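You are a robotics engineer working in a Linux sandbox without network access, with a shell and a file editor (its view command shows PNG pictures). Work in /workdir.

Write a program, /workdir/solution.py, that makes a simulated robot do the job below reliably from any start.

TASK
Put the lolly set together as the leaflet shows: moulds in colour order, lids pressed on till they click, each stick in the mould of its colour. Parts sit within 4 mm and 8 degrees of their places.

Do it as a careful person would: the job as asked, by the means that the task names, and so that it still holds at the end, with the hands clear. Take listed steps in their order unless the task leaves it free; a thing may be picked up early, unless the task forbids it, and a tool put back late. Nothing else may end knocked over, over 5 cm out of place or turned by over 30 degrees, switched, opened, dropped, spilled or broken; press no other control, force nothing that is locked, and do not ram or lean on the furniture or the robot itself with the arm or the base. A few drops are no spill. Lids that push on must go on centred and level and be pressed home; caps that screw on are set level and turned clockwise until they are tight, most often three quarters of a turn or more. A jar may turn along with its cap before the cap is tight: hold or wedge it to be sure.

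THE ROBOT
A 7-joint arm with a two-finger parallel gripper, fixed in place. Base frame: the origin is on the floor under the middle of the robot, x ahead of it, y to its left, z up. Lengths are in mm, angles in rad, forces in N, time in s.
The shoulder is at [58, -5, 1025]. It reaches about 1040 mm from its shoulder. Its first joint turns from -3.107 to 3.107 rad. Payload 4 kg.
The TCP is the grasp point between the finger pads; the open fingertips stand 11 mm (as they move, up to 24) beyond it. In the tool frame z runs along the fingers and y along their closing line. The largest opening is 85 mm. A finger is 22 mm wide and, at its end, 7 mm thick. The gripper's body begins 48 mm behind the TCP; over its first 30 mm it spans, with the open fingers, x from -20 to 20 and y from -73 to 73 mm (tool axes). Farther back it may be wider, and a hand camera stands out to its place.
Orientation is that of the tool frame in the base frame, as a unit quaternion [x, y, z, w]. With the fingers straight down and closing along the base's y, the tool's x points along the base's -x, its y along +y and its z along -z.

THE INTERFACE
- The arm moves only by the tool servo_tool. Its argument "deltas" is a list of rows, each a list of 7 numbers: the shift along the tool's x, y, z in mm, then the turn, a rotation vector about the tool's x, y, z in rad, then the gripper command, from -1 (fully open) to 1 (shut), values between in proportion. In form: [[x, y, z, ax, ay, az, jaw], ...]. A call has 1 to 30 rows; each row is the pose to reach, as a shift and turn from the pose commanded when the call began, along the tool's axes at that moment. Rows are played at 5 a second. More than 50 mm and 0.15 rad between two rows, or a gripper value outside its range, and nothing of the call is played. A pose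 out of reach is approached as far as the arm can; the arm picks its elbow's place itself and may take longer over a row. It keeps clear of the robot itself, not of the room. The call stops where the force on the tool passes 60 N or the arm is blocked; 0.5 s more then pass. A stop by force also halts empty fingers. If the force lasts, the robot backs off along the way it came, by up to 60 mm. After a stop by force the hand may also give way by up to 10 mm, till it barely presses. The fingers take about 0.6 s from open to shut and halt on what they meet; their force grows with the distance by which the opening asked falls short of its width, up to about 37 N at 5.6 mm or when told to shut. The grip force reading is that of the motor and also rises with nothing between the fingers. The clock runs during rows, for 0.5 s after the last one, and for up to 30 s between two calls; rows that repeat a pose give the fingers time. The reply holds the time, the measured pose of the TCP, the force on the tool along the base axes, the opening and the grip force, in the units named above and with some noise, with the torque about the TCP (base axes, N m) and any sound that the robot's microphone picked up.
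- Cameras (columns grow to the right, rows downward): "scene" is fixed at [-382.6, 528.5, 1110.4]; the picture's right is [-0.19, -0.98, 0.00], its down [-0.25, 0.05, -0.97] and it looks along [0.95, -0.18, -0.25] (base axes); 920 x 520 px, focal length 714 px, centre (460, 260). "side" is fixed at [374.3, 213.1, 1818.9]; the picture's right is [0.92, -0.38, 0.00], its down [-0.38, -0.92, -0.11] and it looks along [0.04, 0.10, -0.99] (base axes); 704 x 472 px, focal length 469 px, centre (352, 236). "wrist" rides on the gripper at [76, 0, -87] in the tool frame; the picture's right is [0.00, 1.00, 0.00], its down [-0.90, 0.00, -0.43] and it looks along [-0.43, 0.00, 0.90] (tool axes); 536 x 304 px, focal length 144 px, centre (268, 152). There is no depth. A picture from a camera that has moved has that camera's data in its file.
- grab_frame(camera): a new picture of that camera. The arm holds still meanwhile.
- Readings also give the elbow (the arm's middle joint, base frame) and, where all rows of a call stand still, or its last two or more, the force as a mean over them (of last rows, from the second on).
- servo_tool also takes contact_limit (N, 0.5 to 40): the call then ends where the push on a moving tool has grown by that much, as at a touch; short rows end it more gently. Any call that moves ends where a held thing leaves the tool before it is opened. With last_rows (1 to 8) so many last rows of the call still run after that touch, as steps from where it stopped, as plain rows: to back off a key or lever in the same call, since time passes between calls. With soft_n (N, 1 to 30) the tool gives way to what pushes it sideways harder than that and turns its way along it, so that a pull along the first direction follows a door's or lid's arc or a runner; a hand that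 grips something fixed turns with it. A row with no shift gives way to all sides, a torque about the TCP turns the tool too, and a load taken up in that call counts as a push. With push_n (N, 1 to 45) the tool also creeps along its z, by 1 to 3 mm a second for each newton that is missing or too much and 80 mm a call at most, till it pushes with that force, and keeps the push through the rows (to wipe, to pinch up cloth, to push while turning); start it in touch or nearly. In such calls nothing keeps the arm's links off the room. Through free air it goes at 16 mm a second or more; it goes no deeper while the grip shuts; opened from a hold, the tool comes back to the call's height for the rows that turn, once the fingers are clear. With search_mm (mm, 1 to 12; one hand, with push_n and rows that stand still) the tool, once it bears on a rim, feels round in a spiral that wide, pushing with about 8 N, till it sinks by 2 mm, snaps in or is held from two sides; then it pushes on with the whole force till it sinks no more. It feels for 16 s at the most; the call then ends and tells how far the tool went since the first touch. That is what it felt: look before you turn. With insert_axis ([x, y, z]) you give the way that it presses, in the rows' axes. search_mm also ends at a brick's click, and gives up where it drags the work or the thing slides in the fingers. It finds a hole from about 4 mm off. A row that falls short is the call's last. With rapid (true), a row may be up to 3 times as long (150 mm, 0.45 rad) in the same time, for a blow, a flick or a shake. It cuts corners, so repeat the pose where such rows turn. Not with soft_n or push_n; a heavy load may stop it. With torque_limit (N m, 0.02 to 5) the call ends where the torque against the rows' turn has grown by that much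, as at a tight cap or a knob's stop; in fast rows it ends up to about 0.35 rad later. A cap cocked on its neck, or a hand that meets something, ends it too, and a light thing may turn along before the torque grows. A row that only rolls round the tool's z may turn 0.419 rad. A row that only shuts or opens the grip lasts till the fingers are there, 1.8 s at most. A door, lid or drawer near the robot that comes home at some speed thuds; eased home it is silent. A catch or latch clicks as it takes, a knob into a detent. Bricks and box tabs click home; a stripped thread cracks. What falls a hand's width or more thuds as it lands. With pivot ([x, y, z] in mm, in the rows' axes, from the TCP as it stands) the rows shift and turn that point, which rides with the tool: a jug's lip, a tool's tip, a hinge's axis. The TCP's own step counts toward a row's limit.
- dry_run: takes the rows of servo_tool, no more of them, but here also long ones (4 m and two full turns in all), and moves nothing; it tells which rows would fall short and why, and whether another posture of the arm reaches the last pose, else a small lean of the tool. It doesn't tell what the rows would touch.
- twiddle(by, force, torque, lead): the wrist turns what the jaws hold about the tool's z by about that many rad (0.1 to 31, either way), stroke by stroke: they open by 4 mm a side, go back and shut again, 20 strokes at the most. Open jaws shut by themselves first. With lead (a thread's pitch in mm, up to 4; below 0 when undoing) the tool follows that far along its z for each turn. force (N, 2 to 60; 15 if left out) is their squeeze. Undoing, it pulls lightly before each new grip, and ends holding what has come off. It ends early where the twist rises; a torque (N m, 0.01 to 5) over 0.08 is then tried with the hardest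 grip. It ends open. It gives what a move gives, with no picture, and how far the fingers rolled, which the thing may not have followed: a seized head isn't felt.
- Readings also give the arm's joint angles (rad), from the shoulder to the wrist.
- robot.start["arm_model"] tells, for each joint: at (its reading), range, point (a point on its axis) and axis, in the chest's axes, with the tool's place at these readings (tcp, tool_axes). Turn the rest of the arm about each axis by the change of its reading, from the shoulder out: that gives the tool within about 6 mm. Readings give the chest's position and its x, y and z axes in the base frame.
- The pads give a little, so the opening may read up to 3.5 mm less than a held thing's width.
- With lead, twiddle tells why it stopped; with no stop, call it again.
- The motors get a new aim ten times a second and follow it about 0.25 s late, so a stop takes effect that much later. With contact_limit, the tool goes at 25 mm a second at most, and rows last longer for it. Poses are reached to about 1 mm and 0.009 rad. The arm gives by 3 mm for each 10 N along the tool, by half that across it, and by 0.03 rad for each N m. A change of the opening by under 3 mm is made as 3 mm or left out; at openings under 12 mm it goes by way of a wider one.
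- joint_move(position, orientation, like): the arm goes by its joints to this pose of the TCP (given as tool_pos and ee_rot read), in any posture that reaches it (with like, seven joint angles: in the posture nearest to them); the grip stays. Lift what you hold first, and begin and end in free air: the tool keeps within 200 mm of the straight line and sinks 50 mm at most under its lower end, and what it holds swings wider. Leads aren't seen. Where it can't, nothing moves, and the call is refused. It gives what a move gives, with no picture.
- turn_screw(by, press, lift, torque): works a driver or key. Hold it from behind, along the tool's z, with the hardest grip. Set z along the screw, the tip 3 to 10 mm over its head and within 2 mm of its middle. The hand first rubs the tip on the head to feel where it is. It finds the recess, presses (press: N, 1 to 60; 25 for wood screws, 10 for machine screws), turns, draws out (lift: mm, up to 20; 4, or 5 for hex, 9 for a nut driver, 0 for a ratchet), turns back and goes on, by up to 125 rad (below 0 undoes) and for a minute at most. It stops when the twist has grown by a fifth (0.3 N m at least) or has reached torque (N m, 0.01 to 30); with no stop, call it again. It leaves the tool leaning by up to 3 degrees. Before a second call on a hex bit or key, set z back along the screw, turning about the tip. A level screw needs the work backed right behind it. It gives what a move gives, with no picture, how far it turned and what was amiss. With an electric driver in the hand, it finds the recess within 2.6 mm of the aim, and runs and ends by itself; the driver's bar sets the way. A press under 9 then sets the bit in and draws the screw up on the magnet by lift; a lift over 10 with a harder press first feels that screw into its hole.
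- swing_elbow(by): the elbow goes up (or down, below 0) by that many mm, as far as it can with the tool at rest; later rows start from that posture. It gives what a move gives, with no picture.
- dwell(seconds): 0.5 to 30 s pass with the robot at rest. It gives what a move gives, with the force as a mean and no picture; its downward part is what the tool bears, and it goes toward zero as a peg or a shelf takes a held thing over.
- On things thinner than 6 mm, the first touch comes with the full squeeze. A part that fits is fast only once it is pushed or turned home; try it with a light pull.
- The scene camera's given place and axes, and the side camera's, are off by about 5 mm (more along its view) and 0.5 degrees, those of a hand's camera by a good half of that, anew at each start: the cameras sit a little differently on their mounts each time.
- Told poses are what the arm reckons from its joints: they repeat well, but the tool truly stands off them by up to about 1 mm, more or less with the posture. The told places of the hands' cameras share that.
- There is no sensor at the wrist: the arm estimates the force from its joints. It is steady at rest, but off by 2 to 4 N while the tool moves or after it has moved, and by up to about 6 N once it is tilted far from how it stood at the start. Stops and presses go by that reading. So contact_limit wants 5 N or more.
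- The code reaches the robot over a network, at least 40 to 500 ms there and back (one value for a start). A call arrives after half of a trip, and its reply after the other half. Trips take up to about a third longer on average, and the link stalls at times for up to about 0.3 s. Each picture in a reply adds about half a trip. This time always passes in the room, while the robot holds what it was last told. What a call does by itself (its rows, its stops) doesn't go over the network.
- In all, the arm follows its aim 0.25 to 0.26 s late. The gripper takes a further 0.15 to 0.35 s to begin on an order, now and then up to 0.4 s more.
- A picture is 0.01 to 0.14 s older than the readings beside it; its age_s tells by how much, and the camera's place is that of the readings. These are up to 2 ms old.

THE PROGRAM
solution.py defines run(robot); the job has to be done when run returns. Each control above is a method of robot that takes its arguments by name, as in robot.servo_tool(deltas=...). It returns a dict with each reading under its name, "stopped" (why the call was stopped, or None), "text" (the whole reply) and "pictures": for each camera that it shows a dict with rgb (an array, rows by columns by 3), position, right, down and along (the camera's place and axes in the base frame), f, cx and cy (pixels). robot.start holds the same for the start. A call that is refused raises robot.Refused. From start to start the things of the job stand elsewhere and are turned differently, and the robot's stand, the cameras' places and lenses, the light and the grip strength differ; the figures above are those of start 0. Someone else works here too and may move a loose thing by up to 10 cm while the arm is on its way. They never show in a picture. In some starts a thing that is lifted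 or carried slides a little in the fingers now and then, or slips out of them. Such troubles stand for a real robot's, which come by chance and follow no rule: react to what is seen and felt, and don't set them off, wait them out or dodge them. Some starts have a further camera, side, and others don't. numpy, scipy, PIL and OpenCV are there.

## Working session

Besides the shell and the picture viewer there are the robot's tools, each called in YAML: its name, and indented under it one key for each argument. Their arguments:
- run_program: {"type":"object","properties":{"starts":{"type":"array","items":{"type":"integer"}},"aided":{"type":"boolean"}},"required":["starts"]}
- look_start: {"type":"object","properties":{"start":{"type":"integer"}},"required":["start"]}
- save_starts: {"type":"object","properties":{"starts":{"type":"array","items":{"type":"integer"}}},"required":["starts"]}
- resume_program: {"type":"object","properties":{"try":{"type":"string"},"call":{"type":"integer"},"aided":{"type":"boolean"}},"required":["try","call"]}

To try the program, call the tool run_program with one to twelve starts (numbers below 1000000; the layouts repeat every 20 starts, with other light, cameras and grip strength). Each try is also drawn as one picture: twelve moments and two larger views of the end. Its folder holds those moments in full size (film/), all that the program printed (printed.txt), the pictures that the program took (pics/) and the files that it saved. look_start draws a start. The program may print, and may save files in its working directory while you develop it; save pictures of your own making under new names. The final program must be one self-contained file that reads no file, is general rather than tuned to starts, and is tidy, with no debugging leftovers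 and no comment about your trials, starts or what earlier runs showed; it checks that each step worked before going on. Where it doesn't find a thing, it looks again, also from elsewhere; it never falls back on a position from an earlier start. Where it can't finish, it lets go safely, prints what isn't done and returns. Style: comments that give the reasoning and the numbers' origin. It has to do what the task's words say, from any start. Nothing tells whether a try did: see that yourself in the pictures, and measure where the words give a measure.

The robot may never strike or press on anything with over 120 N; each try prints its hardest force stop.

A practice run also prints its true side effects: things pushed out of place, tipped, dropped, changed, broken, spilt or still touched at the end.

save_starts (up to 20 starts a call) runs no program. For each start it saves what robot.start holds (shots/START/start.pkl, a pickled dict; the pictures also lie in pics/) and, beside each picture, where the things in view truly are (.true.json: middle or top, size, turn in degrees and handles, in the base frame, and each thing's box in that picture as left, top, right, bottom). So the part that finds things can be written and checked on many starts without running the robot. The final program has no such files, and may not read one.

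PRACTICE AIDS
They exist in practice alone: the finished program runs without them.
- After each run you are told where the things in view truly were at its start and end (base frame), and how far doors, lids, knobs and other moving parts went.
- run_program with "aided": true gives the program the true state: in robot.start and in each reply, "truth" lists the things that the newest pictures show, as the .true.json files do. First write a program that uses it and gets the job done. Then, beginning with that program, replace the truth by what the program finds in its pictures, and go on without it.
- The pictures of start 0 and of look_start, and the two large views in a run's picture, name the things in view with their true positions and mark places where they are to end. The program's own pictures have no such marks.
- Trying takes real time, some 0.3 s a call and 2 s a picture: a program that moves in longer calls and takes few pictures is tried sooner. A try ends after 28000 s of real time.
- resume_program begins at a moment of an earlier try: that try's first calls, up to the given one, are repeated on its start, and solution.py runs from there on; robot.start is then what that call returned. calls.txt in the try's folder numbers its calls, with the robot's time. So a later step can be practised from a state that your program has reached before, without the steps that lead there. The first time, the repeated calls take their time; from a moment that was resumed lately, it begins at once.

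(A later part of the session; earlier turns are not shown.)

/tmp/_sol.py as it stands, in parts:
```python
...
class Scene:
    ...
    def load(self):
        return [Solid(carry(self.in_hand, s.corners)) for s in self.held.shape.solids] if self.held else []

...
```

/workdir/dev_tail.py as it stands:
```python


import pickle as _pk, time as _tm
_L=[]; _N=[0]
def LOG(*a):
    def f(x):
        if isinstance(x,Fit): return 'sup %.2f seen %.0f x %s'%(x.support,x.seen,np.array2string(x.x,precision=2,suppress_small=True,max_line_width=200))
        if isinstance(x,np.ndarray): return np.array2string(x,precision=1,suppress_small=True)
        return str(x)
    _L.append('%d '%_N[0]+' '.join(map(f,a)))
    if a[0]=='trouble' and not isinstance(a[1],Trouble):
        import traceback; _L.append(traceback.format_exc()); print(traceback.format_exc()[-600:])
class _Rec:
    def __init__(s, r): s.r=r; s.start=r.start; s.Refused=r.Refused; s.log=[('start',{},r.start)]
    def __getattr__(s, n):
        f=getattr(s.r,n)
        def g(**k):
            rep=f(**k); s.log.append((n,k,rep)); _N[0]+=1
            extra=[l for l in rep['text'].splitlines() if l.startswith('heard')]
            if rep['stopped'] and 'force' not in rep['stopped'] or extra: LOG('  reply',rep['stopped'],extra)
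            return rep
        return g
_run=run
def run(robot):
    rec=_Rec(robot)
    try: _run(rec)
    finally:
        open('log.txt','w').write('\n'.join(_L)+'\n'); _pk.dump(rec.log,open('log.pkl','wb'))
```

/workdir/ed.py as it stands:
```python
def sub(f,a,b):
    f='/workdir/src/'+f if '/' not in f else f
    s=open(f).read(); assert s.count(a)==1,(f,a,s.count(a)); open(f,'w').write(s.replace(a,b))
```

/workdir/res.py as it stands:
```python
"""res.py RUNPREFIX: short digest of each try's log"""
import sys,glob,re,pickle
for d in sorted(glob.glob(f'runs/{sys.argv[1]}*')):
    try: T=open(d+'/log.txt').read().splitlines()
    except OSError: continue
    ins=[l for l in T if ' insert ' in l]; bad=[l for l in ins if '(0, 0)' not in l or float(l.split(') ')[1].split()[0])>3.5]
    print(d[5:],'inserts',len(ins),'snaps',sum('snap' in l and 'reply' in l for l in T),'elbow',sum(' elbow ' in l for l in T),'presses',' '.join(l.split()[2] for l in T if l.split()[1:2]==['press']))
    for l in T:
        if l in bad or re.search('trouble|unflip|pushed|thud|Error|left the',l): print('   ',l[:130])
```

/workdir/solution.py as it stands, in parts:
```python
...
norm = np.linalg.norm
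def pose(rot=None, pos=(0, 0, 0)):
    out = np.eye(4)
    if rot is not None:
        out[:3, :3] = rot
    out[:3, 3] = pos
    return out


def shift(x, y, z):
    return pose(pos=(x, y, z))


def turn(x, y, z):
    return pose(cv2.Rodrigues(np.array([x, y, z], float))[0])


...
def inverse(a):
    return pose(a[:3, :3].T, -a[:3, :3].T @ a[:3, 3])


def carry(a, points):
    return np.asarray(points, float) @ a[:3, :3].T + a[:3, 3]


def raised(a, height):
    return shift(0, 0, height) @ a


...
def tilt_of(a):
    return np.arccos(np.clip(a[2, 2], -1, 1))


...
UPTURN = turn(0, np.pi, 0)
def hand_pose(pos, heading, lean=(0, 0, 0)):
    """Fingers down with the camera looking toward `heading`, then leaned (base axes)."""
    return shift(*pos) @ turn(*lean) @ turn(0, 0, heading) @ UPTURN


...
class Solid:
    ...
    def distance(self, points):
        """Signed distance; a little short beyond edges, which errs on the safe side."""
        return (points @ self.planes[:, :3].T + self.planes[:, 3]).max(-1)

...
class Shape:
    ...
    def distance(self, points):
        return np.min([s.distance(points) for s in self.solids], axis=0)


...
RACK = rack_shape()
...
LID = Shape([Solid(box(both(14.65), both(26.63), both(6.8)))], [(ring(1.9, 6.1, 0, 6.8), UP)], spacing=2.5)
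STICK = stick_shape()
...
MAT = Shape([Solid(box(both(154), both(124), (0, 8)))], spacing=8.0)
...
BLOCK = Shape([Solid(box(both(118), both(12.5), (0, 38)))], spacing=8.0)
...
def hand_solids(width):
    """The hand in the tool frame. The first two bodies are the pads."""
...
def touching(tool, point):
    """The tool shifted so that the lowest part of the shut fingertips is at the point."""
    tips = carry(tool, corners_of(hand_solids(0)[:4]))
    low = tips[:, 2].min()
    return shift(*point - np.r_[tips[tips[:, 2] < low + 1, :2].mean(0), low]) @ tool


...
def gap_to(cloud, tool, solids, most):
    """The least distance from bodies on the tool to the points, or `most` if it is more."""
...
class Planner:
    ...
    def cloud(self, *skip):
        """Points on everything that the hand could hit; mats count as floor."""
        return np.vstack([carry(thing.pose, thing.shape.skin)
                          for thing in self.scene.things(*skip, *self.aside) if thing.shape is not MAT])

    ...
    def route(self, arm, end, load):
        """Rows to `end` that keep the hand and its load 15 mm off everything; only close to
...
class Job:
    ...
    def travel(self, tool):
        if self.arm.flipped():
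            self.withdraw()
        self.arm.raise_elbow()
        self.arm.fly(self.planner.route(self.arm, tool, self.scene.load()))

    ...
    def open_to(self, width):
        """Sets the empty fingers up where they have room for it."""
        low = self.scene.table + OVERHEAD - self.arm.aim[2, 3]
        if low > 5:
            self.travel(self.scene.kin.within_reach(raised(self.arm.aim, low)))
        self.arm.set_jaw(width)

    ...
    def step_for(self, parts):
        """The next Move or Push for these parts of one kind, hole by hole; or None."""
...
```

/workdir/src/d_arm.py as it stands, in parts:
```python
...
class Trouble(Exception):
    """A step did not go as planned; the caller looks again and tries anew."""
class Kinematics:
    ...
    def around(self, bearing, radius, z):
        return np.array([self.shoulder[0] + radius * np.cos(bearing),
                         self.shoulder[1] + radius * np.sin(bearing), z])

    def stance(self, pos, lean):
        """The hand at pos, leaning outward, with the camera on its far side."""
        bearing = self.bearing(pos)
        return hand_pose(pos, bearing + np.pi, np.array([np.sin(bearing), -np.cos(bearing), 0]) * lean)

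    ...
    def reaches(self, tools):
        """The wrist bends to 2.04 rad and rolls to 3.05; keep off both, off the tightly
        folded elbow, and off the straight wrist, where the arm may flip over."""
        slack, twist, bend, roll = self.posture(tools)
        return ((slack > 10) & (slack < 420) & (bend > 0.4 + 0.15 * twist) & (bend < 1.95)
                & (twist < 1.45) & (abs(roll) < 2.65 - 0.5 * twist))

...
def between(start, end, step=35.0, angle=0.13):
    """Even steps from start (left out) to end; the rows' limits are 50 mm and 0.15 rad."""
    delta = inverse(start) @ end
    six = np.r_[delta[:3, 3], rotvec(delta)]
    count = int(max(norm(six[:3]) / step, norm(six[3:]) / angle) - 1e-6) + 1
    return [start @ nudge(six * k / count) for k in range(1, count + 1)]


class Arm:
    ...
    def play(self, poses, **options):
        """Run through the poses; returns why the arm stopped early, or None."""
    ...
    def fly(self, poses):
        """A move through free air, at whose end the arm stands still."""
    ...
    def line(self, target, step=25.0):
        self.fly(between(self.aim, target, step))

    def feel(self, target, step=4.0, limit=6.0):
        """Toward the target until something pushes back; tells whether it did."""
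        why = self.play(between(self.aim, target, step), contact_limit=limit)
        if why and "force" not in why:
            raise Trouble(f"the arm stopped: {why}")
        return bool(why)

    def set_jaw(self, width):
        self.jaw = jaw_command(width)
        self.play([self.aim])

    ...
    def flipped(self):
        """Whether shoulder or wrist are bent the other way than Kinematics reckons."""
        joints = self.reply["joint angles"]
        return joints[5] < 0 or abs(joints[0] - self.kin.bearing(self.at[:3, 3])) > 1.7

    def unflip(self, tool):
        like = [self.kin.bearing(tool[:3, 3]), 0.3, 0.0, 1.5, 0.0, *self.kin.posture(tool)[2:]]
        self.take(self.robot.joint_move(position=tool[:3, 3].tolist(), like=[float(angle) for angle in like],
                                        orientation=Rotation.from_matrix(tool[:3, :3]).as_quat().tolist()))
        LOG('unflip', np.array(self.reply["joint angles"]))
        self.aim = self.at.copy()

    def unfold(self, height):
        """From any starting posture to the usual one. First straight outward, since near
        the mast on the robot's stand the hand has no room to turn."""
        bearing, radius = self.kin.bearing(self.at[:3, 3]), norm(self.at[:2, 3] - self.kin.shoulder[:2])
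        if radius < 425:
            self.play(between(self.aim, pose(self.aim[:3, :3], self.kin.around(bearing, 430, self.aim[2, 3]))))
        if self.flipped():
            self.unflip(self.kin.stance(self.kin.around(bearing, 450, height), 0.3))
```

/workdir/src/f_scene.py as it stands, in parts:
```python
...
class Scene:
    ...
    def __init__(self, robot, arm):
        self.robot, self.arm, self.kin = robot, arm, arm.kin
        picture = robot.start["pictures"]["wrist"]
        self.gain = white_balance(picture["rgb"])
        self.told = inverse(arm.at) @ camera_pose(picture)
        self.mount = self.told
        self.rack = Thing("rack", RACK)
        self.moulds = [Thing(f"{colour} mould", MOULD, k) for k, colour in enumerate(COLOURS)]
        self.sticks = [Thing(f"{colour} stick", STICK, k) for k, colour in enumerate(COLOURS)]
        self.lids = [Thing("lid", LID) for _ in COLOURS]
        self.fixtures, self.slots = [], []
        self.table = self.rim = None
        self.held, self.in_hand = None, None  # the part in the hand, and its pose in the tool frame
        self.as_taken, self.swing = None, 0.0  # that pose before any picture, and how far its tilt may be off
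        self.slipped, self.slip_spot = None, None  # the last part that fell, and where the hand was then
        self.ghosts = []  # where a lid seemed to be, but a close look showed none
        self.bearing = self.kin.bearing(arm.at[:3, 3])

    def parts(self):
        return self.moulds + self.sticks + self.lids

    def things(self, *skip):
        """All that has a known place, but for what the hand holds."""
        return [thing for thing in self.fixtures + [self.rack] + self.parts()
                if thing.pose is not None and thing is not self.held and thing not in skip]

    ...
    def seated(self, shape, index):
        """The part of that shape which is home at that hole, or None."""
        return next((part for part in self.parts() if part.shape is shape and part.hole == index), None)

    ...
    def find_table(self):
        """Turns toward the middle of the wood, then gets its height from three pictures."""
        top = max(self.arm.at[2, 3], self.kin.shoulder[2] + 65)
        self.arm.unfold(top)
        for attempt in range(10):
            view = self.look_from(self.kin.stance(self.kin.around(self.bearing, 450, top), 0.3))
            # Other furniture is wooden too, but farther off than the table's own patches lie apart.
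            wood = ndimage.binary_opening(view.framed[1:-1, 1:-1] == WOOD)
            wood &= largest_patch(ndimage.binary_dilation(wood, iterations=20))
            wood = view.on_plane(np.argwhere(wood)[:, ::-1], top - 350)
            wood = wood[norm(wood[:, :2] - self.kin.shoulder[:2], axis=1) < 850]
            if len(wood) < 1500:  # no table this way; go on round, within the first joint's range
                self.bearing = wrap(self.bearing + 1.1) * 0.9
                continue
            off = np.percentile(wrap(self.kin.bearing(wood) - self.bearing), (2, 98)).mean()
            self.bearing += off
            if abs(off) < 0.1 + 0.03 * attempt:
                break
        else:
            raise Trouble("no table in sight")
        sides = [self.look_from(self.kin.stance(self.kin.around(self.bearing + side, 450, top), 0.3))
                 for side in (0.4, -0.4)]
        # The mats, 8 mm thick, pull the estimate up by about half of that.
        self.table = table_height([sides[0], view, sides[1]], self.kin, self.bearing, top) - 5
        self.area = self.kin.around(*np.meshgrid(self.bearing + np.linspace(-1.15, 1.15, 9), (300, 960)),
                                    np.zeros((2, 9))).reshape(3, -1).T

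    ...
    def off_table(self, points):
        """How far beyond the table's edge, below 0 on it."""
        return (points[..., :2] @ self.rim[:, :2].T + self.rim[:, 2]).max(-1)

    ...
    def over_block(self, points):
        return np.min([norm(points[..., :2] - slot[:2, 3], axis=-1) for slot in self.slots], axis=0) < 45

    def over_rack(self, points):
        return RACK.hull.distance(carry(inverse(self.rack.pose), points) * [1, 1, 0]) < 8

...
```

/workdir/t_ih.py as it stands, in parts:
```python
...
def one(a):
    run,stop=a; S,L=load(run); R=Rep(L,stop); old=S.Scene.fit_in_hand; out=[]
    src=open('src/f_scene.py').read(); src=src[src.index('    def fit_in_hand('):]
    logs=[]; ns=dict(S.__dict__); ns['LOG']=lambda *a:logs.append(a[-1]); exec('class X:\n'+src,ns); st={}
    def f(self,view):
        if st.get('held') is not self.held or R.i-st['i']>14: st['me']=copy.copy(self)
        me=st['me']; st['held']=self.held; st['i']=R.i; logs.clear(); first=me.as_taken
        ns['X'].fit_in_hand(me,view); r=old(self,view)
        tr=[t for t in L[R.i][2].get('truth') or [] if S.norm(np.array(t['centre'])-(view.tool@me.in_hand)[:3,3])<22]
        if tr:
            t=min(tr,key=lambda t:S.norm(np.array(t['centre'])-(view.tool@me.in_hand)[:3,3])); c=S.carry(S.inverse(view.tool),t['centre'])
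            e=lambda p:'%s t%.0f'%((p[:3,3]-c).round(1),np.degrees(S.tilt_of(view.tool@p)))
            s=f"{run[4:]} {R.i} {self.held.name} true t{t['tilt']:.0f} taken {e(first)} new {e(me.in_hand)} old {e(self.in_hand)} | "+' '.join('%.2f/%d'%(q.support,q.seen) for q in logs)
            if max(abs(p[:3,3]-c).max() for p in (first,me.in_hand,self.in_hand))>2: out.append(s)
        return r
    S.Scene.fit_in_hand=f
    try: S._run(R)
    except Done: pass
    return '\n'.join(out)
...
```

```bash
cd /workdir && python res.py 026 && python - <<'E'
import pickle,numpy as np
for d,n in (('026_start6545',9),('026_start8747',5),('026_start1433',4),('026_start678907',4)):
    L=pickle.load(open(f'runs/{d}/log.pkl','rb'))
    print(d)
    for i,(nm,k,r) in enumerate(L[:n]):
        if 'tool_pos' in r: print(i,nm,len(k.get('deltas',[])),np.round(r['tool_pos']),np.round(r['joint angles'],2),np.round(r['elbow']),(r.get('stopped') or '')[:60],[l[40:] for l in r.get('text','').splitlines() if 'allow' in l])
L=pickle.load(open('runs/026_start678907/log.pkl','rb')); last=None
for i,(nm,k,r) in enumerate(L[:160]):
    for t in r.get('truth') or []:
        if t['name']=='yellow lolly mould' and (t['centre'],t['tilt'])!=last: last=(t['centre'],t['tilt']); print(i,t['centre'],t['yaw'],t['tilt'])
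E
grep -n "yellow mould" runs/026_start678907/log.txt | cut -c1-150 | head -24
```

```text
026_start1433 inserts 20 snaps 5 elbow 5 presses 14 14 14 24 14 24 25 40 14 24
    2 unflip [-0.1  0.1 -0.1  1.6  0.   1.1 -0. ]
    66   reply stopped in row 12: the held thing left the tool; the commanded pose is now the measured one []
    66 trouble the arm stopped on its way: stopped in row 12: the held thing left the tool; the commanded pose is now the measured one
    413   reply stopped in row 5: the held thing left the tool; the commanded pose is now the measured one []
    413 trouble the arm stopped on its way: stopped in row 5: the held thing left the tool; the commanded pose is now the measured one
    448 insert blue stick (0, 0) 60.3 [-1.   0.1 -0.2] 15.0
026_start6545 inserts 15 snaps 5 elbow 5 presses 14 24 14 24 14 14 14 24
    2 trouble the arm stopped on its way: stopped in row 8: the arm was blocked (arm near the robot's body); the commanded pose is now
    3 trouble the arm stopped on its way: stopped in row 2: the arm was blocked (arm near the robot's body); the commanded pose is now
    4 trouble the arm stopped on its way: stopped in row 2: the arm was blocked (arm near the robot's body); the commanded pose is now
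026_start678907 inserts 17 snaps 5 elbow 10 presses 14 14 14 24 14 14
    85 trouble the yellow mould is not where it was
026_start8747 inserts 17 snaps 5 elbow 9 presses 14 14 24 14 24 25 14 24 25 14 24
    2 unflip [-0.1  0.1 -0.   1.6  0.   1.1 -0. ]
    187 insert lid (0, 0) 7.2 [0.4 1.3 0.9] 0.0
026_start6545
0 start 0 [  80.  367. 1091.] [ 1.49  0.13 -0.02  1.57  0.    1.44  1.62] [  70.   56. 1442.]  []
1 servo_tool 2 [  84.  430. 1090.] [ 1.49  0.29 -0.04  1.38  0.01  1.48  1.62] [  75.  118. 1428.]  ['f: [2.269, -1.571]']
2 servo_tool 14 [  84.  438. 1090.] [ 1.54  0.2   0.04  1.5  -0.01  1.3   0.87] [  68.   83. 1437.] stopped in row 8: the arm was blocked (arm near the robot's  ['f: [0.0, -2.269]']
3 servo_tool 8 [  84.  439. 1090.] [ 1.54  0.2   0.04  1.5  -0.    1.3   0.83] [  68.   83. 1437.] stopped in row 2: the arm was blocked (arm near the robot's  ['f: [0.0, -2.269]']
4 servo_tool 8 [  85.  440. 1090.] [ 1.54  0.2   0.04  1.51 -0.    1.29  0.78] [  68.   82. 1437.] stopped in row 2: the arm was blocked (arm near the robot's  ['f: [0.0, -2.443]']
5 servo_tool 8 [  85.  449. 1090.] [ 1.59  0.12  0.09  1.64 -0.02  1.09  0.02] [  65.   49. 1443.]  ['f: [0.349, -3.142]']
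7 servo_tool 11 [ 354.  342. 1090.] [ 1.16  0.12  0.34  1.64 -0.06  1.09  0.06] [  86.   44. 1442.]  ['f: [3.142, -2.967]']
026_start8747
0 start 0 [ 431.   -4. 1084.] [ 2.09 -0.63  1.4   1.61  0.63  1.64  2.46] [ 191. -206. 1367.]  []
1 servo_tool 2 [ 490.   -5. 1083.] [ 2.28 -0.7   1.54  1.43  0.71  1.7   2.5 ] [ 244. -195. 1349.]  ['f: [6.109, -0.873]']
2 joint_move 0 [ 510.   -6. 1090.] [-0.05  0.12 -0.04  1.63  0.01  1.09 -0.01] [ 110.   -8. 1443.]  []
3 servo_tool 3 [ 510.   -4. 1090.] [-0.05  0.12 -0.04  1.63  0.    1.09  0.  ] [ 109.   -8. 1443.]  ['f: [3.142, -3.142]']
026_start1433
0 start 0 [ 462.   -5. 1029.] [ 2.2  -0.75  1.48  1.66  0.75  1.56  2.39] [ 235. -223. 1336.]  []
1 servo_tool 1 [ 490.   -6. 1029.] [ 2.27 -0.78  1.54  1.57  0.78  1.59  2.42] [ 257. -218. 1327.]  ['f: [6.109, -0.873]']
2 joint_move 0 [ 510.   -6. 1090.] [-0.1   0.12 -0.09  1.64  0.02  1.08 -0.01] [ 108.  -10. 1443.]  []
3 servo_tool 3 [ 511.   -6. 1089.] [-0.1   0.12 -0.09  1.63  0.01  1.09 -0.  ] [ 110.  -10. 1442.]  ['f: [3.142, -3.142]']
026_start678907
0 start 0 [ 77. 417. 997.] [ 1.5   0.3  -0.03  1.66  0.01  1.18  1.6 ] [  74.  126. 1426.]  []
1 servo_tool 1 [ 78. 429. 998.] [ 1.5   0.34 -0.03  1.61  0.01  1.2   1.6 ] [  75.  137. 1422.]  ['f: [1.396, -1.571]']
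2 servo_tool 17 [  78.  450. 1090.] [ 1.6   0.12  0.08  1.64 -0.01  1.09  0.01] [  64.   49. 1443.]  ['f: [2.967, -3.142]']
0 [412.0, 531.0, 751.0] -38.0 88
84 [468.0, 523.0, 751.0] -37.0 88
124 [468.0, 523.0, 796.0] -46.0 88
127 [391.0, 246.0, 771.0] -71.0 89
129 [391.0, 246.0, 763.0] -145.0 90
130 [391.0, 247.0, 751.0] -39.0 88
142 [392.0, 247.0, 751.0] -28.0 88
143 [391.0, 247.0, 795.0] -31.0 88
145 [431.0, 506.0, 807.0] 137.0 16
146 [398.0, 516.0, 806.0] 150.0 3
147 [398.0, 516.0, 805.0] 150.0 3
148 [398.0, 515.0, 798.0] 150.0 1
149 [398.0, 515.0, 785.0] 150.0 1
150 [399.0, 515.0, 785.0] 150.0 0
24:36 confirm yellow mould 12 sup 0.51 seen 292 x [-0.03 -0.02 -0.08 -0.    0.    0.  ]
90:85 confirm yellow mould 1 sup 0.00 seen 74 x [-0.03  0.02  0.01  0.    0.    0.  ]
91:85 gone yellow mould 1 sup 0.00 seen 74 x [-0.03  0.02  0.01  0.    0.    0.  ]
92:85 trouble the yellow mould is not where it was
133:119 confirm yellow mould 1 sup 0.60 seen 83 x [-1.25  0.24  0.55 -0.01 -0.01  0.01]
134:125 hand yellow mould sup 0.56 seen 93 x [ 0.58 -0.04 -0.13 -0.    0.01 -0.   -0.06] | sup 0.56 seen 93 x [ 0.58 -0.04 -0.13 -0.    0.01 -0.   -0.
135:125 hand yellow mould sup 0.56 seen 93 x [ 0.58 -0.04 -0.13 -0.    0.01 -0.   -0.06] | sup 0.56 seen 93 x [ 0.11 -0.01  0.01 -0.   -0.    0.   -0.
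136:125 hand yellow mould sup 0.56 seen 93 x [ 0.58 -0.04 -0.13 -0.    0.01 -0.   -0.06] | sup 0.56 seen 93 x [ 0.75 -0.04 -0.38  0.    0.   -0.   -0.
138:128 hand yellow mould sup 0.54 seen 93 x [ 0.45 -0.01 -0.03 -0.    0.02  0.   -0.02] | sup 0.57 seen 93 x [ 0.01  0.01  0.04 -0.    0.01  0.    0.
139:128 hand yellow mould sup 0.54 seen 93 x [ 0.45 -0.01 -0.03 -0.    0.02  0.   -0.02] | sup 0.56 seen 93 x [ 0.09 -0.01  0.   -0.   -0.    0.   -0.
140:128 hand yellow mould sup 0.54 seen 93 x [ 0.45 -0.01 -0.03 -0.    0.02  0.   -0.02] | sup 0.57 seen 93 x [ 0.    0.01  0.07 -0.    0.01  0.    0.
151:130 insert yellow mould (0, 0) 0.7 [-1.1 -0.1  3.1] 1.0
152:134 confirm yellow mould 1 sup 0.57 seen 82 x [ 0.82  0.42  0.36 -0.02 -0.03 -0.  ]
164:138 confirm yellow mould 1 sup 0.65 seen 93 x [ 1.45  0.16  1.07  0.01  0.02 -0.02]
165:144 hand yellow mould sup 0.50 seen 87 x [-0.24  0.03 -0.14  0.    0.04 -0.   -0.09] | sup 0.50 seen 87 x [-0.24  0.03 -0.14  0.    0.04 -0.   -0.
166:144 hand yellow mould sup 0.50 seen 87 x [-0.24  0.03 -0.14  0.    0.04 -0.   -0.09] | sup 0.48 seen 87 x [-0.02  0.02  0.02 -0.    0.   -0.   -0.
167:144 hand yellow mould sup 0.50 seen 87 x [-0.24  0.03 -0.14  0.    0.04 -0.   -0.09] | sup 0.51 seen 87 x [-0.35  0.04 -0.44 -0.    0.04 -0.   -0.
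168:147 hand yellow mould sup 0.63 seen 88 x [ 0.59  0.13  0.39 -0.    0.01 -0.   -0.07] | sup 0.61 seen 88 x [ 0.87  0.1   0.6  -0.   -0.01 -0.   -0.
169:147 hand yellow mould sup 0.63 seen 88 x [ 0.59  0.13  0.39 -0.    0.01 -0.   -0.07] | sup 0.62 seen 88 x [ 0.04  0.07  0.05  0.    0.   -0.   -0.
170:147 hand yellow mould sup 0.63 seen 88 x [ 0.59  0.13  0.39 -0.    0.01 -0.   -0.07] | sup 0.62 seen 88 x [ 0.98  0.13  0.66 -0.   -0.01 -0.   -0.
174:149 insert yellow mould (0, 0) 1.3 [-1.3  0.9  0.8] 51.0
175:152 confirm yellow mould 1 sup 0.80 seen 76 x [1.62 0.4  1.28 0.01 0.02 0.  ]
179:156 confirm yellow mould 1 sup 0.73 seen 83 x [ 0.66 -0.85  0.57 -0.01  0.01  0.01]
180:162 hand yellow mould sup 0.54 seen 95 x [ 0.46 -0.29  0.61  0.   -0.01 -0.    0.22] | sup 0.54 seen 95 x [ 0.46 -0.29  0.61  0.   -0.01 -0.    0.
```

```bash
cd /workdir && python - <<'E'
from ed import sub
s=open('src/d_arm.py').read(); i=s.index('    def unfold')
open('src/d_arm.py','w').write(s[:i]+'''    def unfold(self, height):
        """From any starting posture to the usual one. First outward and toward the front,
        since near the mast at the robot's left the hand has no room to turn."""
        bearing = min(self.kin.bearing(self.at[:3, 3]), 1.1)
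        radius = max(norm(self.at[:2, 3] - self.kin.shoulder[:2]), 430)
        self.play(between(self.aim, pose(self.aim[:3, :3], self.kin.around(bearing, radius, self.aim[2, 3]))))
        if self.flipped():
            self.unflip(self.kin.stance(self.kin.around(bearing, 450, height), 0.3))
''')
sub('f_scene.py','''        self.arm.unfold(top)
''','''        self.arm.unfold(top)
        self.bearing = self.kin.bearing(self.arm.at[:3, 3])
''')
sub('f_scene.py','''        self.bearing = self.kin.bearing(arm.at[:3, 3])
''','')
sub('f_scene.py','''        self.table = self.rim = None
''','''        self.table = self.rim = None  # the table's height, and the lines of its edges
        self.bearing = self.area = None  # the way to its middle, and the corners of what is searched
''')
E
cat > stress_tail.py <<'E'


# dev only: made-up mishaps, chosen by the start's tool position
_ns, _travel, _rsu = Job.next_step, Job.travel, right_side_up
class _St: pass
_s=_St()
def _free(sc, things, move):
    for t in things:
        P=move@t.pose; pts=carry(P,t.shape.skin)
        if sc.off_table(pts).max()>-5: return False
        if min(o.distance(pts).min() for o in sc.things(*things) if o.shape is not MAT)<8: return False
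        if t.shape is not RACK and RACK.hull.distance(carry(inverse(sc.rack.pose),pts)).min()<5 and sc.rack not in things: return False
    return True
def _shift(sc, things, lo, hi, spin):
    c=things[0].pose[:3,3]
    for _ in range(400):
        a=_s.rng.uniform(0,6.3); d=_s.rng.uniform(lo,hi)
        move=shift(d*np.cos(a),d*np.sin(a),0)@shift(*c)@turn(0,0,_s.rng.uniform(-spin,spin))@shift(*-c)
        if _free(sc,things,move):
            for t in things: t.pose=move@t.pose
            print('STRESS belief of',things[0].name,'off by',round(d)); LOG('STRESS',things[0].name,things[0].pose[:3,3]); return move
def _once(k):
    if k in _s.done: return False
    _s.done.add(k); return True
def _knock(job,top):
    arm,sc=job.arm,job.scene; job.open_to(0)
    for side in (1,-1):
        d=sc.rack.pose[:3,1]*side; p=top.pose[:3,3]-d*48+[0,0,-6]
        tool=touching(hand_pose(p,sc.kin.bearing(p)+np.pi),p)
        if sc.kin.reaches(tool) and gap_to(job.planner.cloud(),tool,hand_solids(0),9.)>4: break
    job.travel(raised(tool,30)); arm.line(tool,10); arm.feel(shift(*d*_s.rng.uniform(20,26))@tool,3,7); arm.line(tool,10); arm.line(raised(tool,60),15)
    print('STRESS knock',[(t['centre'],t['tilt']) for t in job.robot.grab_frame(camera='wrist')['truth'] if t['tilt']>2]); raise Trouble('knock')
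def _next(job):
    global right_side_up
    sc=job.scene; n=sum(p.hole is not None for p in sc.parts()); m=_s.mode
    if m=='move':
        if n==0 and _once(0): _shift(sc,[sc.moulds[0]],40,100,.5)
        if n in(2,7,12) and _once(n): _shift(sc,[sc.rack]+[p for p in sc.things() if p.hole is not None or (p.shape is STICK and sc.over_rack(p.pose[:3,3]))],*((8,20) if n==7 else (40,100)),.15)
        if n==3 and _once(n): _shift(sc,[sc.moulds[3]],6,18,.2)
        if n in(5,6) and _once(n):
            st=_ns(job)
            if st and st.part.shape is LID: _shift(sc,[st.part],*((6,18) if n==6 else (30,100)),.5)
        if n==10 and _once(n):
            mv=_shift(sc,[t for t in sc.fixtures if t.shape is BLOCK]+[p for p in sc.sticks if sc.over_block(p.pose[:3,3])],20,80,.15)
            if mv is not None: sc.slots=[mv@p for p in sc.slots]
    if m=='flip' and n==6:
        if _once('lie'):
            _s.lid=_ns(job).part; _s.lid.pose=_s.lid.pose@UPTURN; right_side_up=lambda p,*a:p; print('STRESS lie')
        if right_side_up is not _rsu:
            if _s.lid.pose is not None and tilt_of(_s.lid.pose)>.3:
                st=job.step_for([_s.lid])
                if st: print('STRESS reverse step',type(st).__name__); return st
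            right_side_up=_rsu; _s.lid.pose=None; sc.slipped,sc.slip_spot=_s.lid,job.arm.at[:3,3]
            print('STRESS lids',[(t['centre'],t['tilt']) for t in job.robot.grab_frame(camera='wrist')['truth'] if 'lid' in t['name']]); raise Trouble('flipped')
    if m=='knock':
        if n==2 and _once(n): _knock(job,sc.moulds[1])
        if n==7 and _once(n): _knock(job,sc.seated(LID,1))
        if n==13 and _once(n): _knock(job,sc.seated(LID,2))
    return _ns(job)
def _trav(job,tool):
    sc,arm=job.scene,job.arm; n=sum(p.hole is not None for p in sc.parts())
    if _s.mode=='drop' and sc.held and n in _s.drops and norm((tool-arm.aim)[:2,3])>60 and _once(n):
        poses=job.planner.route(arm,tool,sc.load()); k=int(_s.rng.integers(1,len(poses)))
        arm.fly(poses[:k]); arm.set_jaw(job.grip.width+8); print('STRESS drop',sc.held.name,arm.at[:3,3].round()); LOG('STRESS drop')
        arm.play([raised(arm.aim,30),raised(arm.aim,60)]); arm.set_jaw(0); raise Trouble('drop')
    return _travel(job,tool)
Job.next_step,Job.travel=_next,_trav
_run2=run
def run(robot):
    p=np.array(robot.start['tool_pos']); key=min(MODES,key=lambda q:norm(p-q)); _s.mode=MODES[key]; _s.done=set(); _s.rng=np.random.default_rng(int(sum(key))+SEED)
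    _s.drops={int(_s.rng.integers(0,5)),int(_s.rng.integers(5,8)),int(_s.rng.integers(8,10)),int(_s.rng.integers(10,15))}
    print('MODE',_s.mode); _run2(robot)
E
cat > mk_stress.py <<'E'
"""mk_stress.py SEED start:mode ..."""
import sys,pickle,glob
M={tuple(float(x) for x in pickle.load(open(f"shots/{a.split(':')[0]}/start.pkl",'rb'))['tool_pos']):a.split(':')[1] for a in sys.argv[2:]}
open('solution.py','w').write(''.join(open(f).read() for f in sorted(glob.glob('src/*.py'))+['dev_tail.py','stress_tail.py'])+f'\nMODES={M!r}\nSEED={sys.argv[1]}\n')
E
python mk_stress.py 0 6545:move 120:move 322:flip 928:flip 1029:knock 1231:knock && python -c "exec(open('solution.py').read())"
```

```text
(no output)
```

run_program:
  starts: [6545,120,322,928,1029,1231]
  aided: true

```text
start 6545: the program ran to its end; ended at 1535 s after 814 calls; force stops 0; side effects: none; picture: runs/027_start6545/film.png
truly, at the start (base frame, mm): lolly rack middle [430.0, 418.0, 773.0], turned 92.0 degrees; red lolly mould middle [316.0, 666.0, 793.0], turned 39.0 degrees; red lolly stick middle [654.0, 271.0, 800.0], turned -47.0 degrees; orange lolly mould middle [202.0, 706.0, 793.0], turned -148.0 degrees; orange lolly stick middle [750.0, 168.0, 800.0], turned -47.0 degrees; yellow lolly mould middle [238.0, 481.0, 793.0], turned 48.0 degrees; yellow lolly stick middle [622.0, 305.0, 800.0], turned -47.0 degrees; green lolly mould middle [96.0, 578.0, 793.0], turned 119.0 degrees; green lolly stick middle [719.0, 201.0, 800.0], turned -47.0 degrees; blue lolly mould middle [55.0, 622.0, 793.0], turned 154.0 degrees; blue lolly stick middle [686.0, 237.0, 800.0], turned -47.0 degrees; drip lid middle [577.0, 279.0, 755.0], turned -93.0 degrees; drip lid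 middle [574.0, 195.0, 755.0], turned -47.0 degrees; drip lid middle [523.0, 135.0, 755.0], turned -109.0 degrees; drip lid middle [617.0, 11.0, 752.0], turned -32.0 degrees; drip lid middle [617.0, 139.0, 755.0], turned 38.0 degrees
truly, at the end (base frame, mm): lolly rack middle [395.0, 422.0, 773.0], turned 75.0 degrees; red lolly mould middle [369.0, 322.0, 796.0], turned 76.0 degrees; red lolly stick middle [369.0, 322.0, 839.0], turned -105.0 degrees; orange lolly mould middle [381.0, 372.0, 796.0], turned -105.0 degrees; orange lolly stick middle [381.0, 371.0, 839.0], turned -105.0 degrees; yellow lolly mould middle [395.0, 422.0, 796.0], turned -104.0 degrees; yellow lolly stick middle [396.0, 423.0, 839.0], turned -105.0 degrees; green lolly mould middle [409.0, 473.0, 796.0], turned 76.0 degrees; green lolly stick middle [409.0, 473.0, 839.0], turned -105.0 degrees; blue lolly mould middle [420.0, 524.0, 796.0], turned 75.0 degrees; blue lolly stick middle [421.0, 524.0, 839.0], turned -105.0 degrees; drip lid middle [420.0, 524.0, 839.0], turned -105.0 degrees; drip lid middle [381.0, 372.0, 839.0], turned 75.0 degrees; drip lid middle [369.0, 322.0, 839.0], turned -105.0 degrees; drip lid middle [409.0, 473.0, 839.0], turned 75.0 degrees; drip lid middle [395.0, 422.0, 839.0], turned 75.0 degrees
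MODE move
Looking again: the arm stopped on its way: stopped in row 3: the arm was blocked (arm near the robot's body); the commanded pose is now the measured one.
STRESS belief of red mould off by 56
Looking again: the red mould is not where it was.
Looking again: the arm stopped on its way: stopped in row 2: the arm was blocked (arm near the robot's body); the commanded pose is now the measured one.
STRESS belief of rack off by 89
Looking again: the rack has been moved.
Looking again: the yellow mould does not sit as it should.
STRESS belief of green mould off by 17
Looking again: the green mould is not where it was.
STRESS belief of lid off by 49
Looking again: the lid is not where it was.
STRESS belief of lid off by 9
Looking again: the lid is not where it was.
STRESS belief of rack off by 17
Looking again: the rack has been moved.
Looking again: the arm stopped on its way: stopped in row 17: the held thing left the tool; the commanded pose is now the measured one.
The lid has slipped out of the fingers.
Looking again: the arm stopped on its way: stopped in row 5: the held thing left the tool; the commanded pose is now the measured one.
The lid has slipped out of the fingers.
STRESS belief of block off by 61
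Looking again: the orange stick has been moved.
Looking again: the arm stopped on its way: stopped in row 22: the held thing left the tool; the commanded pose is now the measured one.
The orange stick has slipped out of the fingers.
STRESS belief of rack off by 86
Looking again: the rack has been moved.
The lolly set is put together.

start 120: the program ran to its end; ended at 987 s after 602 calls; force stops 0; side effects: none; picture: runs/027_start120/film.png
truly, at the start (base frame, mm): lolly rack middle [482.0, 473.0, 773.0], turned -117.0 degrees; red lolly mould middle [380.0, 620.0, 793.0], turned -51.0 degrees; red lolly stick middle [714.0, 259.0, 800.0], turned -45.0 degrees; orange lolly mould middle [300.0, 680.0, 793.0], turned -98.0 degrees; orange lolly stick middle [814.0, 159.0, 800.0], turned -45.0 degrees; yellow lolly mould middle [355.0, 533.0, 793.0], turned -45.0 degrees; yellow lolly stick middle [681.0, 292.0, 800.0], turned -45.0 degrees; green lolly mould middle [214.0, 559.0, 793.0], turned -80.0 degrees; green lolly stick middle [782.0, 191.0, 800.0], turned -45.0 degrees; blue lolly mould middle [272.0, 523.0, 793.0], turned -90.0 degrees; blue lolly stick middle [748.0, 225.0, 800.0], turned -45.0 degrees; drip lid middle [721.0, 346.0, 755.0], turned -4.0 degrees; drip lid middle [613.0, 112.0, 755.0], turned -113.0 degrees; drip lid middle [665.0, 199.0, 755.0], turned 168.0 degrees; drip lid middle [704.0, 114.0, 755.0], turned -45.0 degrees; drip lid middle [763.0, 71.0, 755.0], turned -128.0 degrees
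truly, at the end (base frame, mm): lolly rack middle [481.0, 474.0, 773.0], turned -116.0 degrees; red lolly mould middle [527.0, 567.0, 796.0], turned -116.0 degrees; red lolly stick middle [527.0, 567.0, 839.0], turned 64.0 degrees; orange lolly mould middle [505.0, 522.0, 796.0], turned -116.0 degrees; orange lolly stick middle [505.0, 522.0, 839.0], turned -116.0 degrees; yellow lolly mould middle [480.0, 474.0, 796.0], turned -116.0 degrees; yellow lolly stick middle [481.0, 474.0, 839.0], turned -116.0 degrees; green lolly mould middle [458.0, 428.0, 796.0], turned -116.0 degrees; green lolly stick middle [457.0, 429.0, 839.0], turned -115.0 degrees; blue lolly mould middle [436.0, 381.0, 796.0], turned -116.0 degrees; blue lolly stick middle [436.0, 382.0, 839.0], turned -116.0 degrees; drip lid middle [436.0, 381.0, 839.0], turned 64.0 degrees; drip lid middle [505.0, 522.0, 839.0], turned -117.0 degrees; drip lid middle [480.0, 474.0, 839.0], turned -116.0 degrees; drip lid middle [527.0, 567.0, 839.0], turned 64.0 degrees; drip lid middle [458.0, 428.0, 839.0], turned 64.0 degrees
MODE move
STRESS belief of red mould off by 95
Looking again: the red mould is not where it was.
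STRESS belief of rack off by 56
Looking again: the rack has been moved.
STRESS belief of green mould off by 17
Looking again: the green mould is not where it was.
STRESS belief of lid off by 32
Looking again: the lid is not where it was.
STRESS belief of lid off by 11
STRESS belief of rack off by 17
Looking again: the rack has been moved.
STRESS belief of block off by 40
Looking again: the orange stick has been moved.
STRESS belief of rack off by 63
Looking again: the rack has been moved.
The lolly set is put together.

start 322: the program ran to its end; ended at 5221 s after 1767 calls; force stops 46, the hardest at 82 N; side effects: none; picture: runs/027_start322/film.png
truly, at the start (base frame, mm): lolly rack middle [452.0, 347.0, 773.0], turned -171.0 degrees; red lolly mould middle [213.0, 658.0, 793.0], turned -87.0 degrees; red lolly stick middle [645.0, 193.0, 800.0], turned -47.0 degrees; orange lolly mould middle [94.0, 559.0, 793.0], turned -122.0 degrees; orange lolly stick middle [740.0, 90.0, 800.0], turned -47.0 degrees; yellow lolly mould middle [354.0, 515.0, 793.0], turned 164.0 degrees; yellow lolly stick middle [613.0, 228.0, 800.0], turned -47.0 degrees; green lolly mould middle [296.0, 585.0, 793.0], turned 88.0 degrees; green lolly stick middle [710.0, 123.0, 800.0], turned -47.0 degrees; blue lolly mould middle [180.0, 463.0, 793.0], turned 66.0 degrees; blue lolly stick middle [677.0, 159.0, 800.0], turned -47.0 degrees; drip lid middle [536.0, 175.0, 755.0], turned -41.0 degrees; drip lid middle [614.0, 147.0, 755.0], turned -68.0 degrees; drip lid middle [635.0, 71.0, 755.0], turned -21.0 degrees; drip lid middle [544.0, 18.0, 755.0], turned -73.0 degrees; drip lid middle [620.0, -38.0, 755.0], turned -153.0 degrees
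truly, at the end (base frame, mm): lolly rack middle [452.0, 347.0, 773.0], turned -171.0 degrees; red lolly mould middle [554.0, 363.0, 796.0], turned -171.0 degrees; red lolly stick middle [645.0, 193.0, 800.0], turned -47.0 degrees; orange lolly mould middle [503.0, 355.0, 796.0], turned -172.0 degrees; orange lolly stick middle [740.0, 90.0, 800.0], turned -47.0 degrees; yellow lolly mould middle [451.0, 346.0, 796.0], turned -172.0 degrees; yellow lolly stick middle [613.0, 228.0, 800.0], turned -47.0 degrees; green lolly mould middle [400.0, 340.0, 796.0], turned 8.0 degrees; green lolly stick middle [709.0, 123.0, 800.0], turned -47.0 degrees; blue lolly mould middle [348.0, 331.0, 796.0], turned 9.0 degrees; blue lolly stick middle [677.0, 159.0, 800.0], turned -47.0 degrees; drip lid middle [536.0, 175.0, 755.0], turned -41.0 degrees; drip lid middle [614.0, 147.0, 755.0], turned -68.0 degrees; drip lid middle [554.0, 363.0, 839.0], turned 8.0 degrees; drip lid middle [544.0, 18.0, 755.0], turned -73.0 degrees; drip lid middle [739.0, -106.0, 747.0], turned -66.0 degrees
ow the measured one.
STRESS reverse step Push
Looking again: the arm stopped on its way: stopped in row 8: the force on the tool passed its limit at 60 N (the readings are from after the stop); the commanded pose is now the measured one.
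STRESS reverse step Push
Looking again: the arm stopped on its way: stopped in row 13: the arm was blocked (hand on something outside); the commanded pose is now the measured one.
STRESS reverse step Push
Looking again: the arm stopped on its way: stopped in row 9: the force on the tool passed its limit at 60 N (the readings are from after the stop); the commanded pose is now the measured one.
STRESS reverse step Push
Looking again: the arm stopped on its way: stopped in row 10: the arm was blocked (hand on something outside); the commanded pose is now the measured one.
STRESS reverse step Push
Looking again: the arm stopped on its way: stopped in row 11: the force on the tool passed its limit at 60 N (the readings are from after the stop); the commanded pose is now the measured one.
STRESS reverse step Push
Looking again: the arm stopped on its way: stopped in row 8: the force on the tool passed its limit at 60 N (the readings are from after the stop); the commanded pose is now the measured one.
STRESS reverse step Push
Looking again: the arm stopped on its way: stopped in row 10: the arm was blocked (hand on something outside); the commanded pose is now the measured one.
STRESS reverse step Push
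Looking again: the arm stopped on its way: stopped in row 11: the force on the tool passed its limit at 60 N (the readings are from after the stop); the commanded pose is now the measured one.
STRESS reverse step Push
Looking again: the arm stopped on its way: stopped in row 10: the arm was blocked (hand on something outside); the commanded pose is now the measured one.
STRESS reverse step Push
Looking again: the arm stopped on its way: stopped in row 10: the arm was blocked (hand on something outside); the commanded pose is now the measured one.
STRESS reverse step Push
Looking again: the arm stopped on its way: stopped in row 12: the force on the tool passed its limit at 60 N (the readings are from after the stop); the commanded pose is now the measured one.
STRESS reverse step Push
Looking again: the arm stopped on its way: stopped in row 10: the arm was blocked (hand on something outside); the commanded pose is now the measured one.
Not done: red stick, orange stick, yellow stick, green stick, blue stick, lid, lid, lid, lid.

start 928: the program ran to its end; ended at 1752 s after 805 calls; force stops 0; side effects: none; picture: runs/027_start928/film.png
truly, at the start (base frame, mm): lolly rack middle [524.0, 285.0, 773.0], turned -67.0 degrees; red lolly mould middle [344.0, 530.0, 793.0], turned 24.0 degrees; red lolly stick middle [714.0, 117.0, 800.0], turned -45.0 degrees; orange lolly mould middle [163.0, 496.0, 793.0], turned -164.0 degrees; orange lolly stick middle [814.0, 17.0, 800.0], turned -45.0 degrees; yellow lolly mould middle [388.0, 426.0, 793.0], turned 30.0 degrees; yellow lolly stick middle [681.0, 150.0, 800.0], turned -45.0 degrees; green lolly mould middle [229.0, 392.0, 793.0], turned -59.0 degrees; green lolly stick middle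 [782.0, 49.0, 800.0], turned -45.0 degrees; blue lolly mould middle [437.0, 482.0, 793.0], turned -20.0 degrees; blue lolly stick middle [748.0, 84.0, 800.0], turned -45.0 degrees; drip lid middle [566.0, 63.0, 755.0], turned -152.0 degrees; drip lid middle [651.0, -79.0, 755.0], turned 8.0 degrees; drip lid middle [669.0, 54.0, 755.0], turned -50.0 degrees; drip lid middle [838.0, 61.0, 755.0], turned 50.0 degrees; drip lid middle [741.0, 3.0, 755.0], turned -111.0 degrees
truly, at the end (base frame, mm): lolly rack middle [524.0, 285.0, 773.0], turned -67.0 degrees; red lolly mould middle [484.0, 380.0, 796.0], turned 113.0 degrees; red lolly stick middle [483.0, 380.0, 839.0], turned -68.0 degrees; orange lolly mould middle [505.0, 334.0, 796.0], turned -67.0 degrees; orange lolly stick middle [505.0, 334.0, 839.0], turned -67.0 degrees; yellow lolly mould middle [525.0, 285.0, 796.0], turned 112.0 degrees; yellow lolly stick middle [524.0, 284.0, 839.0], turned -68.0 degrees; green lolly mould middle [545.0, 237.0, 796.0], turned -68.0 degrees; green lolly stick middle [545.0, 237.0, 839.0], turned -67.0 degrees; blue lolly mould middle [564.0, 190.0, 796.0], turned -68.0 degrees; blue lolly stick middle [565.0, 190.0, 839.0], turned -68.0 degrees; drip lid middle [564.0, 190.0, 839.0], turned -68.0 degrees; drip lid middle [483.0, 380.0, 839.0], turned 112.0 degrees; drip lid middle [525.0, 285.0, 839.0], turned 112.0 degrees; drip lid middle [545.0, 237.0, 839.0], turned 112.0 degrees; drip lid middle [505.0, 334.0, 839.0], turned 113.0 degrees
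MODE flip
Looking again: the arm stopped on its way: stopped in row 5: the held thing left the tool; the commanded pose is now the measured one.
The red mould has slipped out of the fingers.
STRESS lie
STRESS reverse step Move
STRESS reverse step Move
STRESS reverse step Move
STRESS reverse step Move
STRESS lids [([349.0, 596.0, 755.0], 180), ([483.0, 381.0, 839.0], 1), ([669.0, 54.0, 755.0], 0), ([838.0, 61.0, 755.0], 0), ([741.0, 3.0, 755.0], 0)]
Looking again: flipped.
Looking again: the lid can't be found.
Looking again: the arm stopped on its way: stopped in row 4: the held thing left the tool; the commanded pose is now the measured one.
The lid has slipped out of the fingers.
Looking again: the lid can't be found.
Looking again: the lid can't be taken.
Looking again: the lid is not where it was.
The lolly set is put together.

start 1029: the program ran to its end; ended at 737 s after 435 calls; force stops 0; side effects: none; picture: runs/027_start1029/film.png
truly, at the start (base frame, mm): lolly rack middle [600.0, 239.0, 773.0], turned 6.0 degrees; red lolly mould middle [259.0, 371.0, 793.0], turned -59.0 degrees; red lolly stick middle [751.0, 85.0, 800.0], turned -45.0 degrees; orange lolly mould middle [178.0, 444.0, 793.0], turned 95.0 degrees; orange lolly stick middle [850.0, -14.0, 800.0], turned -45.0 degrees; yellow lolly mould middle [428.0, 395.0, 793.0], turned 153.0 degrees; yellow lolly stick middle [717.0, 118.0, 800.0], turned -45.0 degrees; green lolly mould middle [460.0, 459.0, 793.0], turned -117.0 degrees; green lolly stick middle [818.0, 18.0, 800.0], turned -45.0 degrees; blue lolly mould middle [293.0, 312.0, 793.0], turned -174.0 degrees; blue lolly stick middle [784.0, 52.0, 800.0], turned -45.0 degrees; drip lid middle [606.0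, 38.0, 755.0], turned -45.0 degrees; drip lid middle [757.0, -147.0, 755.0], turned -173.0 degrees; drip lid middle [734.0, 26.0, 755.0], turned 172.0 degrees; drip lid middle [785.0, -49.0, 755.0], turned 145.0 degrees; drip lid middle [664.0, -118.0, 753.0], turned 87.0 degrees
truly, at the end (base frame, mm): lolly rack middle [600.0, 239.0, 773.0], turned 6.0 degrees; red lolly mould middle [498.0, 228.0, 796.0], turned -174.0 degrees; red lolly stick middle [497.0, 229.0, 839.0], turned 6.0 degrees; orange lolly mould middle [548.0, 232.0, 796.0], turned 6.0 degrees; orange lolly stick middle [549.0, 233.0, 839.0], turned -174.0 degrees; yellow lolly mould middle [601.0, 240.0, 799.0], turned -174.0 degrees; yellow lolly stick middle [601.0, 234.0, 841.0], turned 6.0 degrees; green lolly mould middle [652.0, 245.0, 796.0], turned -174.0 degrees; green lolly stick middle [652.0, 245.0, 839.0], turned 6.0 degrees; blue lolly mould middle [705.0, 251.0, 796.0], turned -174.0 degrees; blue lolly stick middle [705.0, 250.0, 839.0], turned 7.0 degrees; drip lid middle [498.0, 228.0, 839.0], turned 6.0 degrees; drip lid middle [548.0, 232.0, 839.0], turned -174.0 degrees; drip lid middle [705.0, 251.0, 839.0], turned -173.0 degrees; drip lid middle [652.0, 245.0, 839.0], turned 7.0 degrees; drip lid middle [601.0, 234.0, 841.0], turned 6.0 degrees
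MODE knock
STRESS knock [([664.0, -118.0, 753.0], 13)]
Looking again: knock.
STRESS knock [([664.0, -118.0, 753.0], 13)]
Looking again: knock.
STRESS knock [([601.0, 240.0, 799.0], 8), ([601.0, 234.0, 841.0], 8), ([601.0, 234.0, 841.0], 8)]
Looking again: knock.
The lolly set is put together.

start 1231: the program ran to its end; ended at 848 s after 460 calls; force stops 0; side effects: none; picture: runs/027_start1231/film.png
truly, at the start (base frame, mm): lolly rack middle [388.0, 317.0, 773.0], turned 180.0 degrees; red lolly mould middle [134.0, 645.0, 785.0], turned 138.0 degrees; red lolly stick middle [638.0, 194.0, 800.0], turned -51.0 degrees; orange lolly mould middle [149.0, 491.0, 793.0], turned -51.0 degrees; orange lolly stick middle [727.0, 85.0, 800.0], turned -51.0 degrees; yellow lolly mould middle [366.0, 531.0, 793.0], turned 171.0 degrees; yellow lolly stick middle [608.0, 231.0, 800.0], turned -51.0 degrees; green lolly mould middle [325.0, 583.0, 793.0], turned 120.0 degrees; green lolly stick middle [698.0, 120.0, 800.0], turned -51.0 degrees; blue lolly mould middle [184.0, 431.0, 793.0], turned 10.0 degrees; blue lolly stick middle [667.0, 158.0, 800.0], turned -51.0 degrees; drip lid middle [523.0, 160.0, 755.0], turned -51.0 degrees; drip lid middle [633.0, 83.0, 755.0], turned -19.0 degrees; drip lid middle [574.0, 21.0, 755.0], turned -172.0 degrees; drip lid middle [515.0, 62.0, 755.0], turned -57.0 degrees; drip lid middle [658.0, -20.0, 753.0], turned -34.0 degrees
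truly, at the end (base frame, mm): lolly rack middle [388.0, 317.0, 773.0], turned 180.0 degrees; red lolly mould middle [492.0, 317.0, 796.0], turned 0.0 degrees; red lolly stick middle [492.0, 316.0, 839.0], turned 0.0 degrees; orange lolly mould middle [439.0, 316.0, 796.0], turned 180.0 degrees; orange lolly stick middle [439.0, 316.0, 839.0], turned 0.0 degrees; yellow lolly mould middle [388.0, 318.0, 798.0], turned 180.0 degrees; yellow lolly stick middle [388.0, 313.0, 840.0], turned 0.0 degrees; green lolly mould middle [335.0, 316.0, 796.0], turned 0.0 degrees; green lolly stick middle [336.0, 317.0, 839.0], turned -1.0 degrees; blue lolly mould middle [284.0, 317.0, 796.0], turned 0.0 degrees; blue lolly stick middle [284.0, 318.0, 839.0], turned 1.0 degrees; drip lid middle [388.0, 313.0, 841.0], turned 0.0 degrees; drip lid middle [284.0, 317.0, 839.0], turned -180.0 degrees; drip lid middle [492.0, 317.0, 839.0], turned 180.0 degrees; drip lid middle [439.0, 316.0, 839.0], turned 0.0 degrees; drip lid middle [335.0, 316.0, 839.0], turned 0.0 degrees
MODE knock
STRESS knock [([658.0, -20.0, 753.0], 18)]
Looking again: knock.
STRESS knock [([440.0, 318.0, 798.0], 7), ([440.0, 313.0, 841.0], 7), ([658.0, -20.0, 753.0], 18)]
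Looking again: knock.
STRESS knock [([388.0, 318.0, 798.0], 7), ([388.0, 313.0, 840.0], 7), ([388.0, 313.0, 841.0], 7)]
Looking again: knock.
Looking again: the lid lies the other way up.
The lolly set is put together.
```

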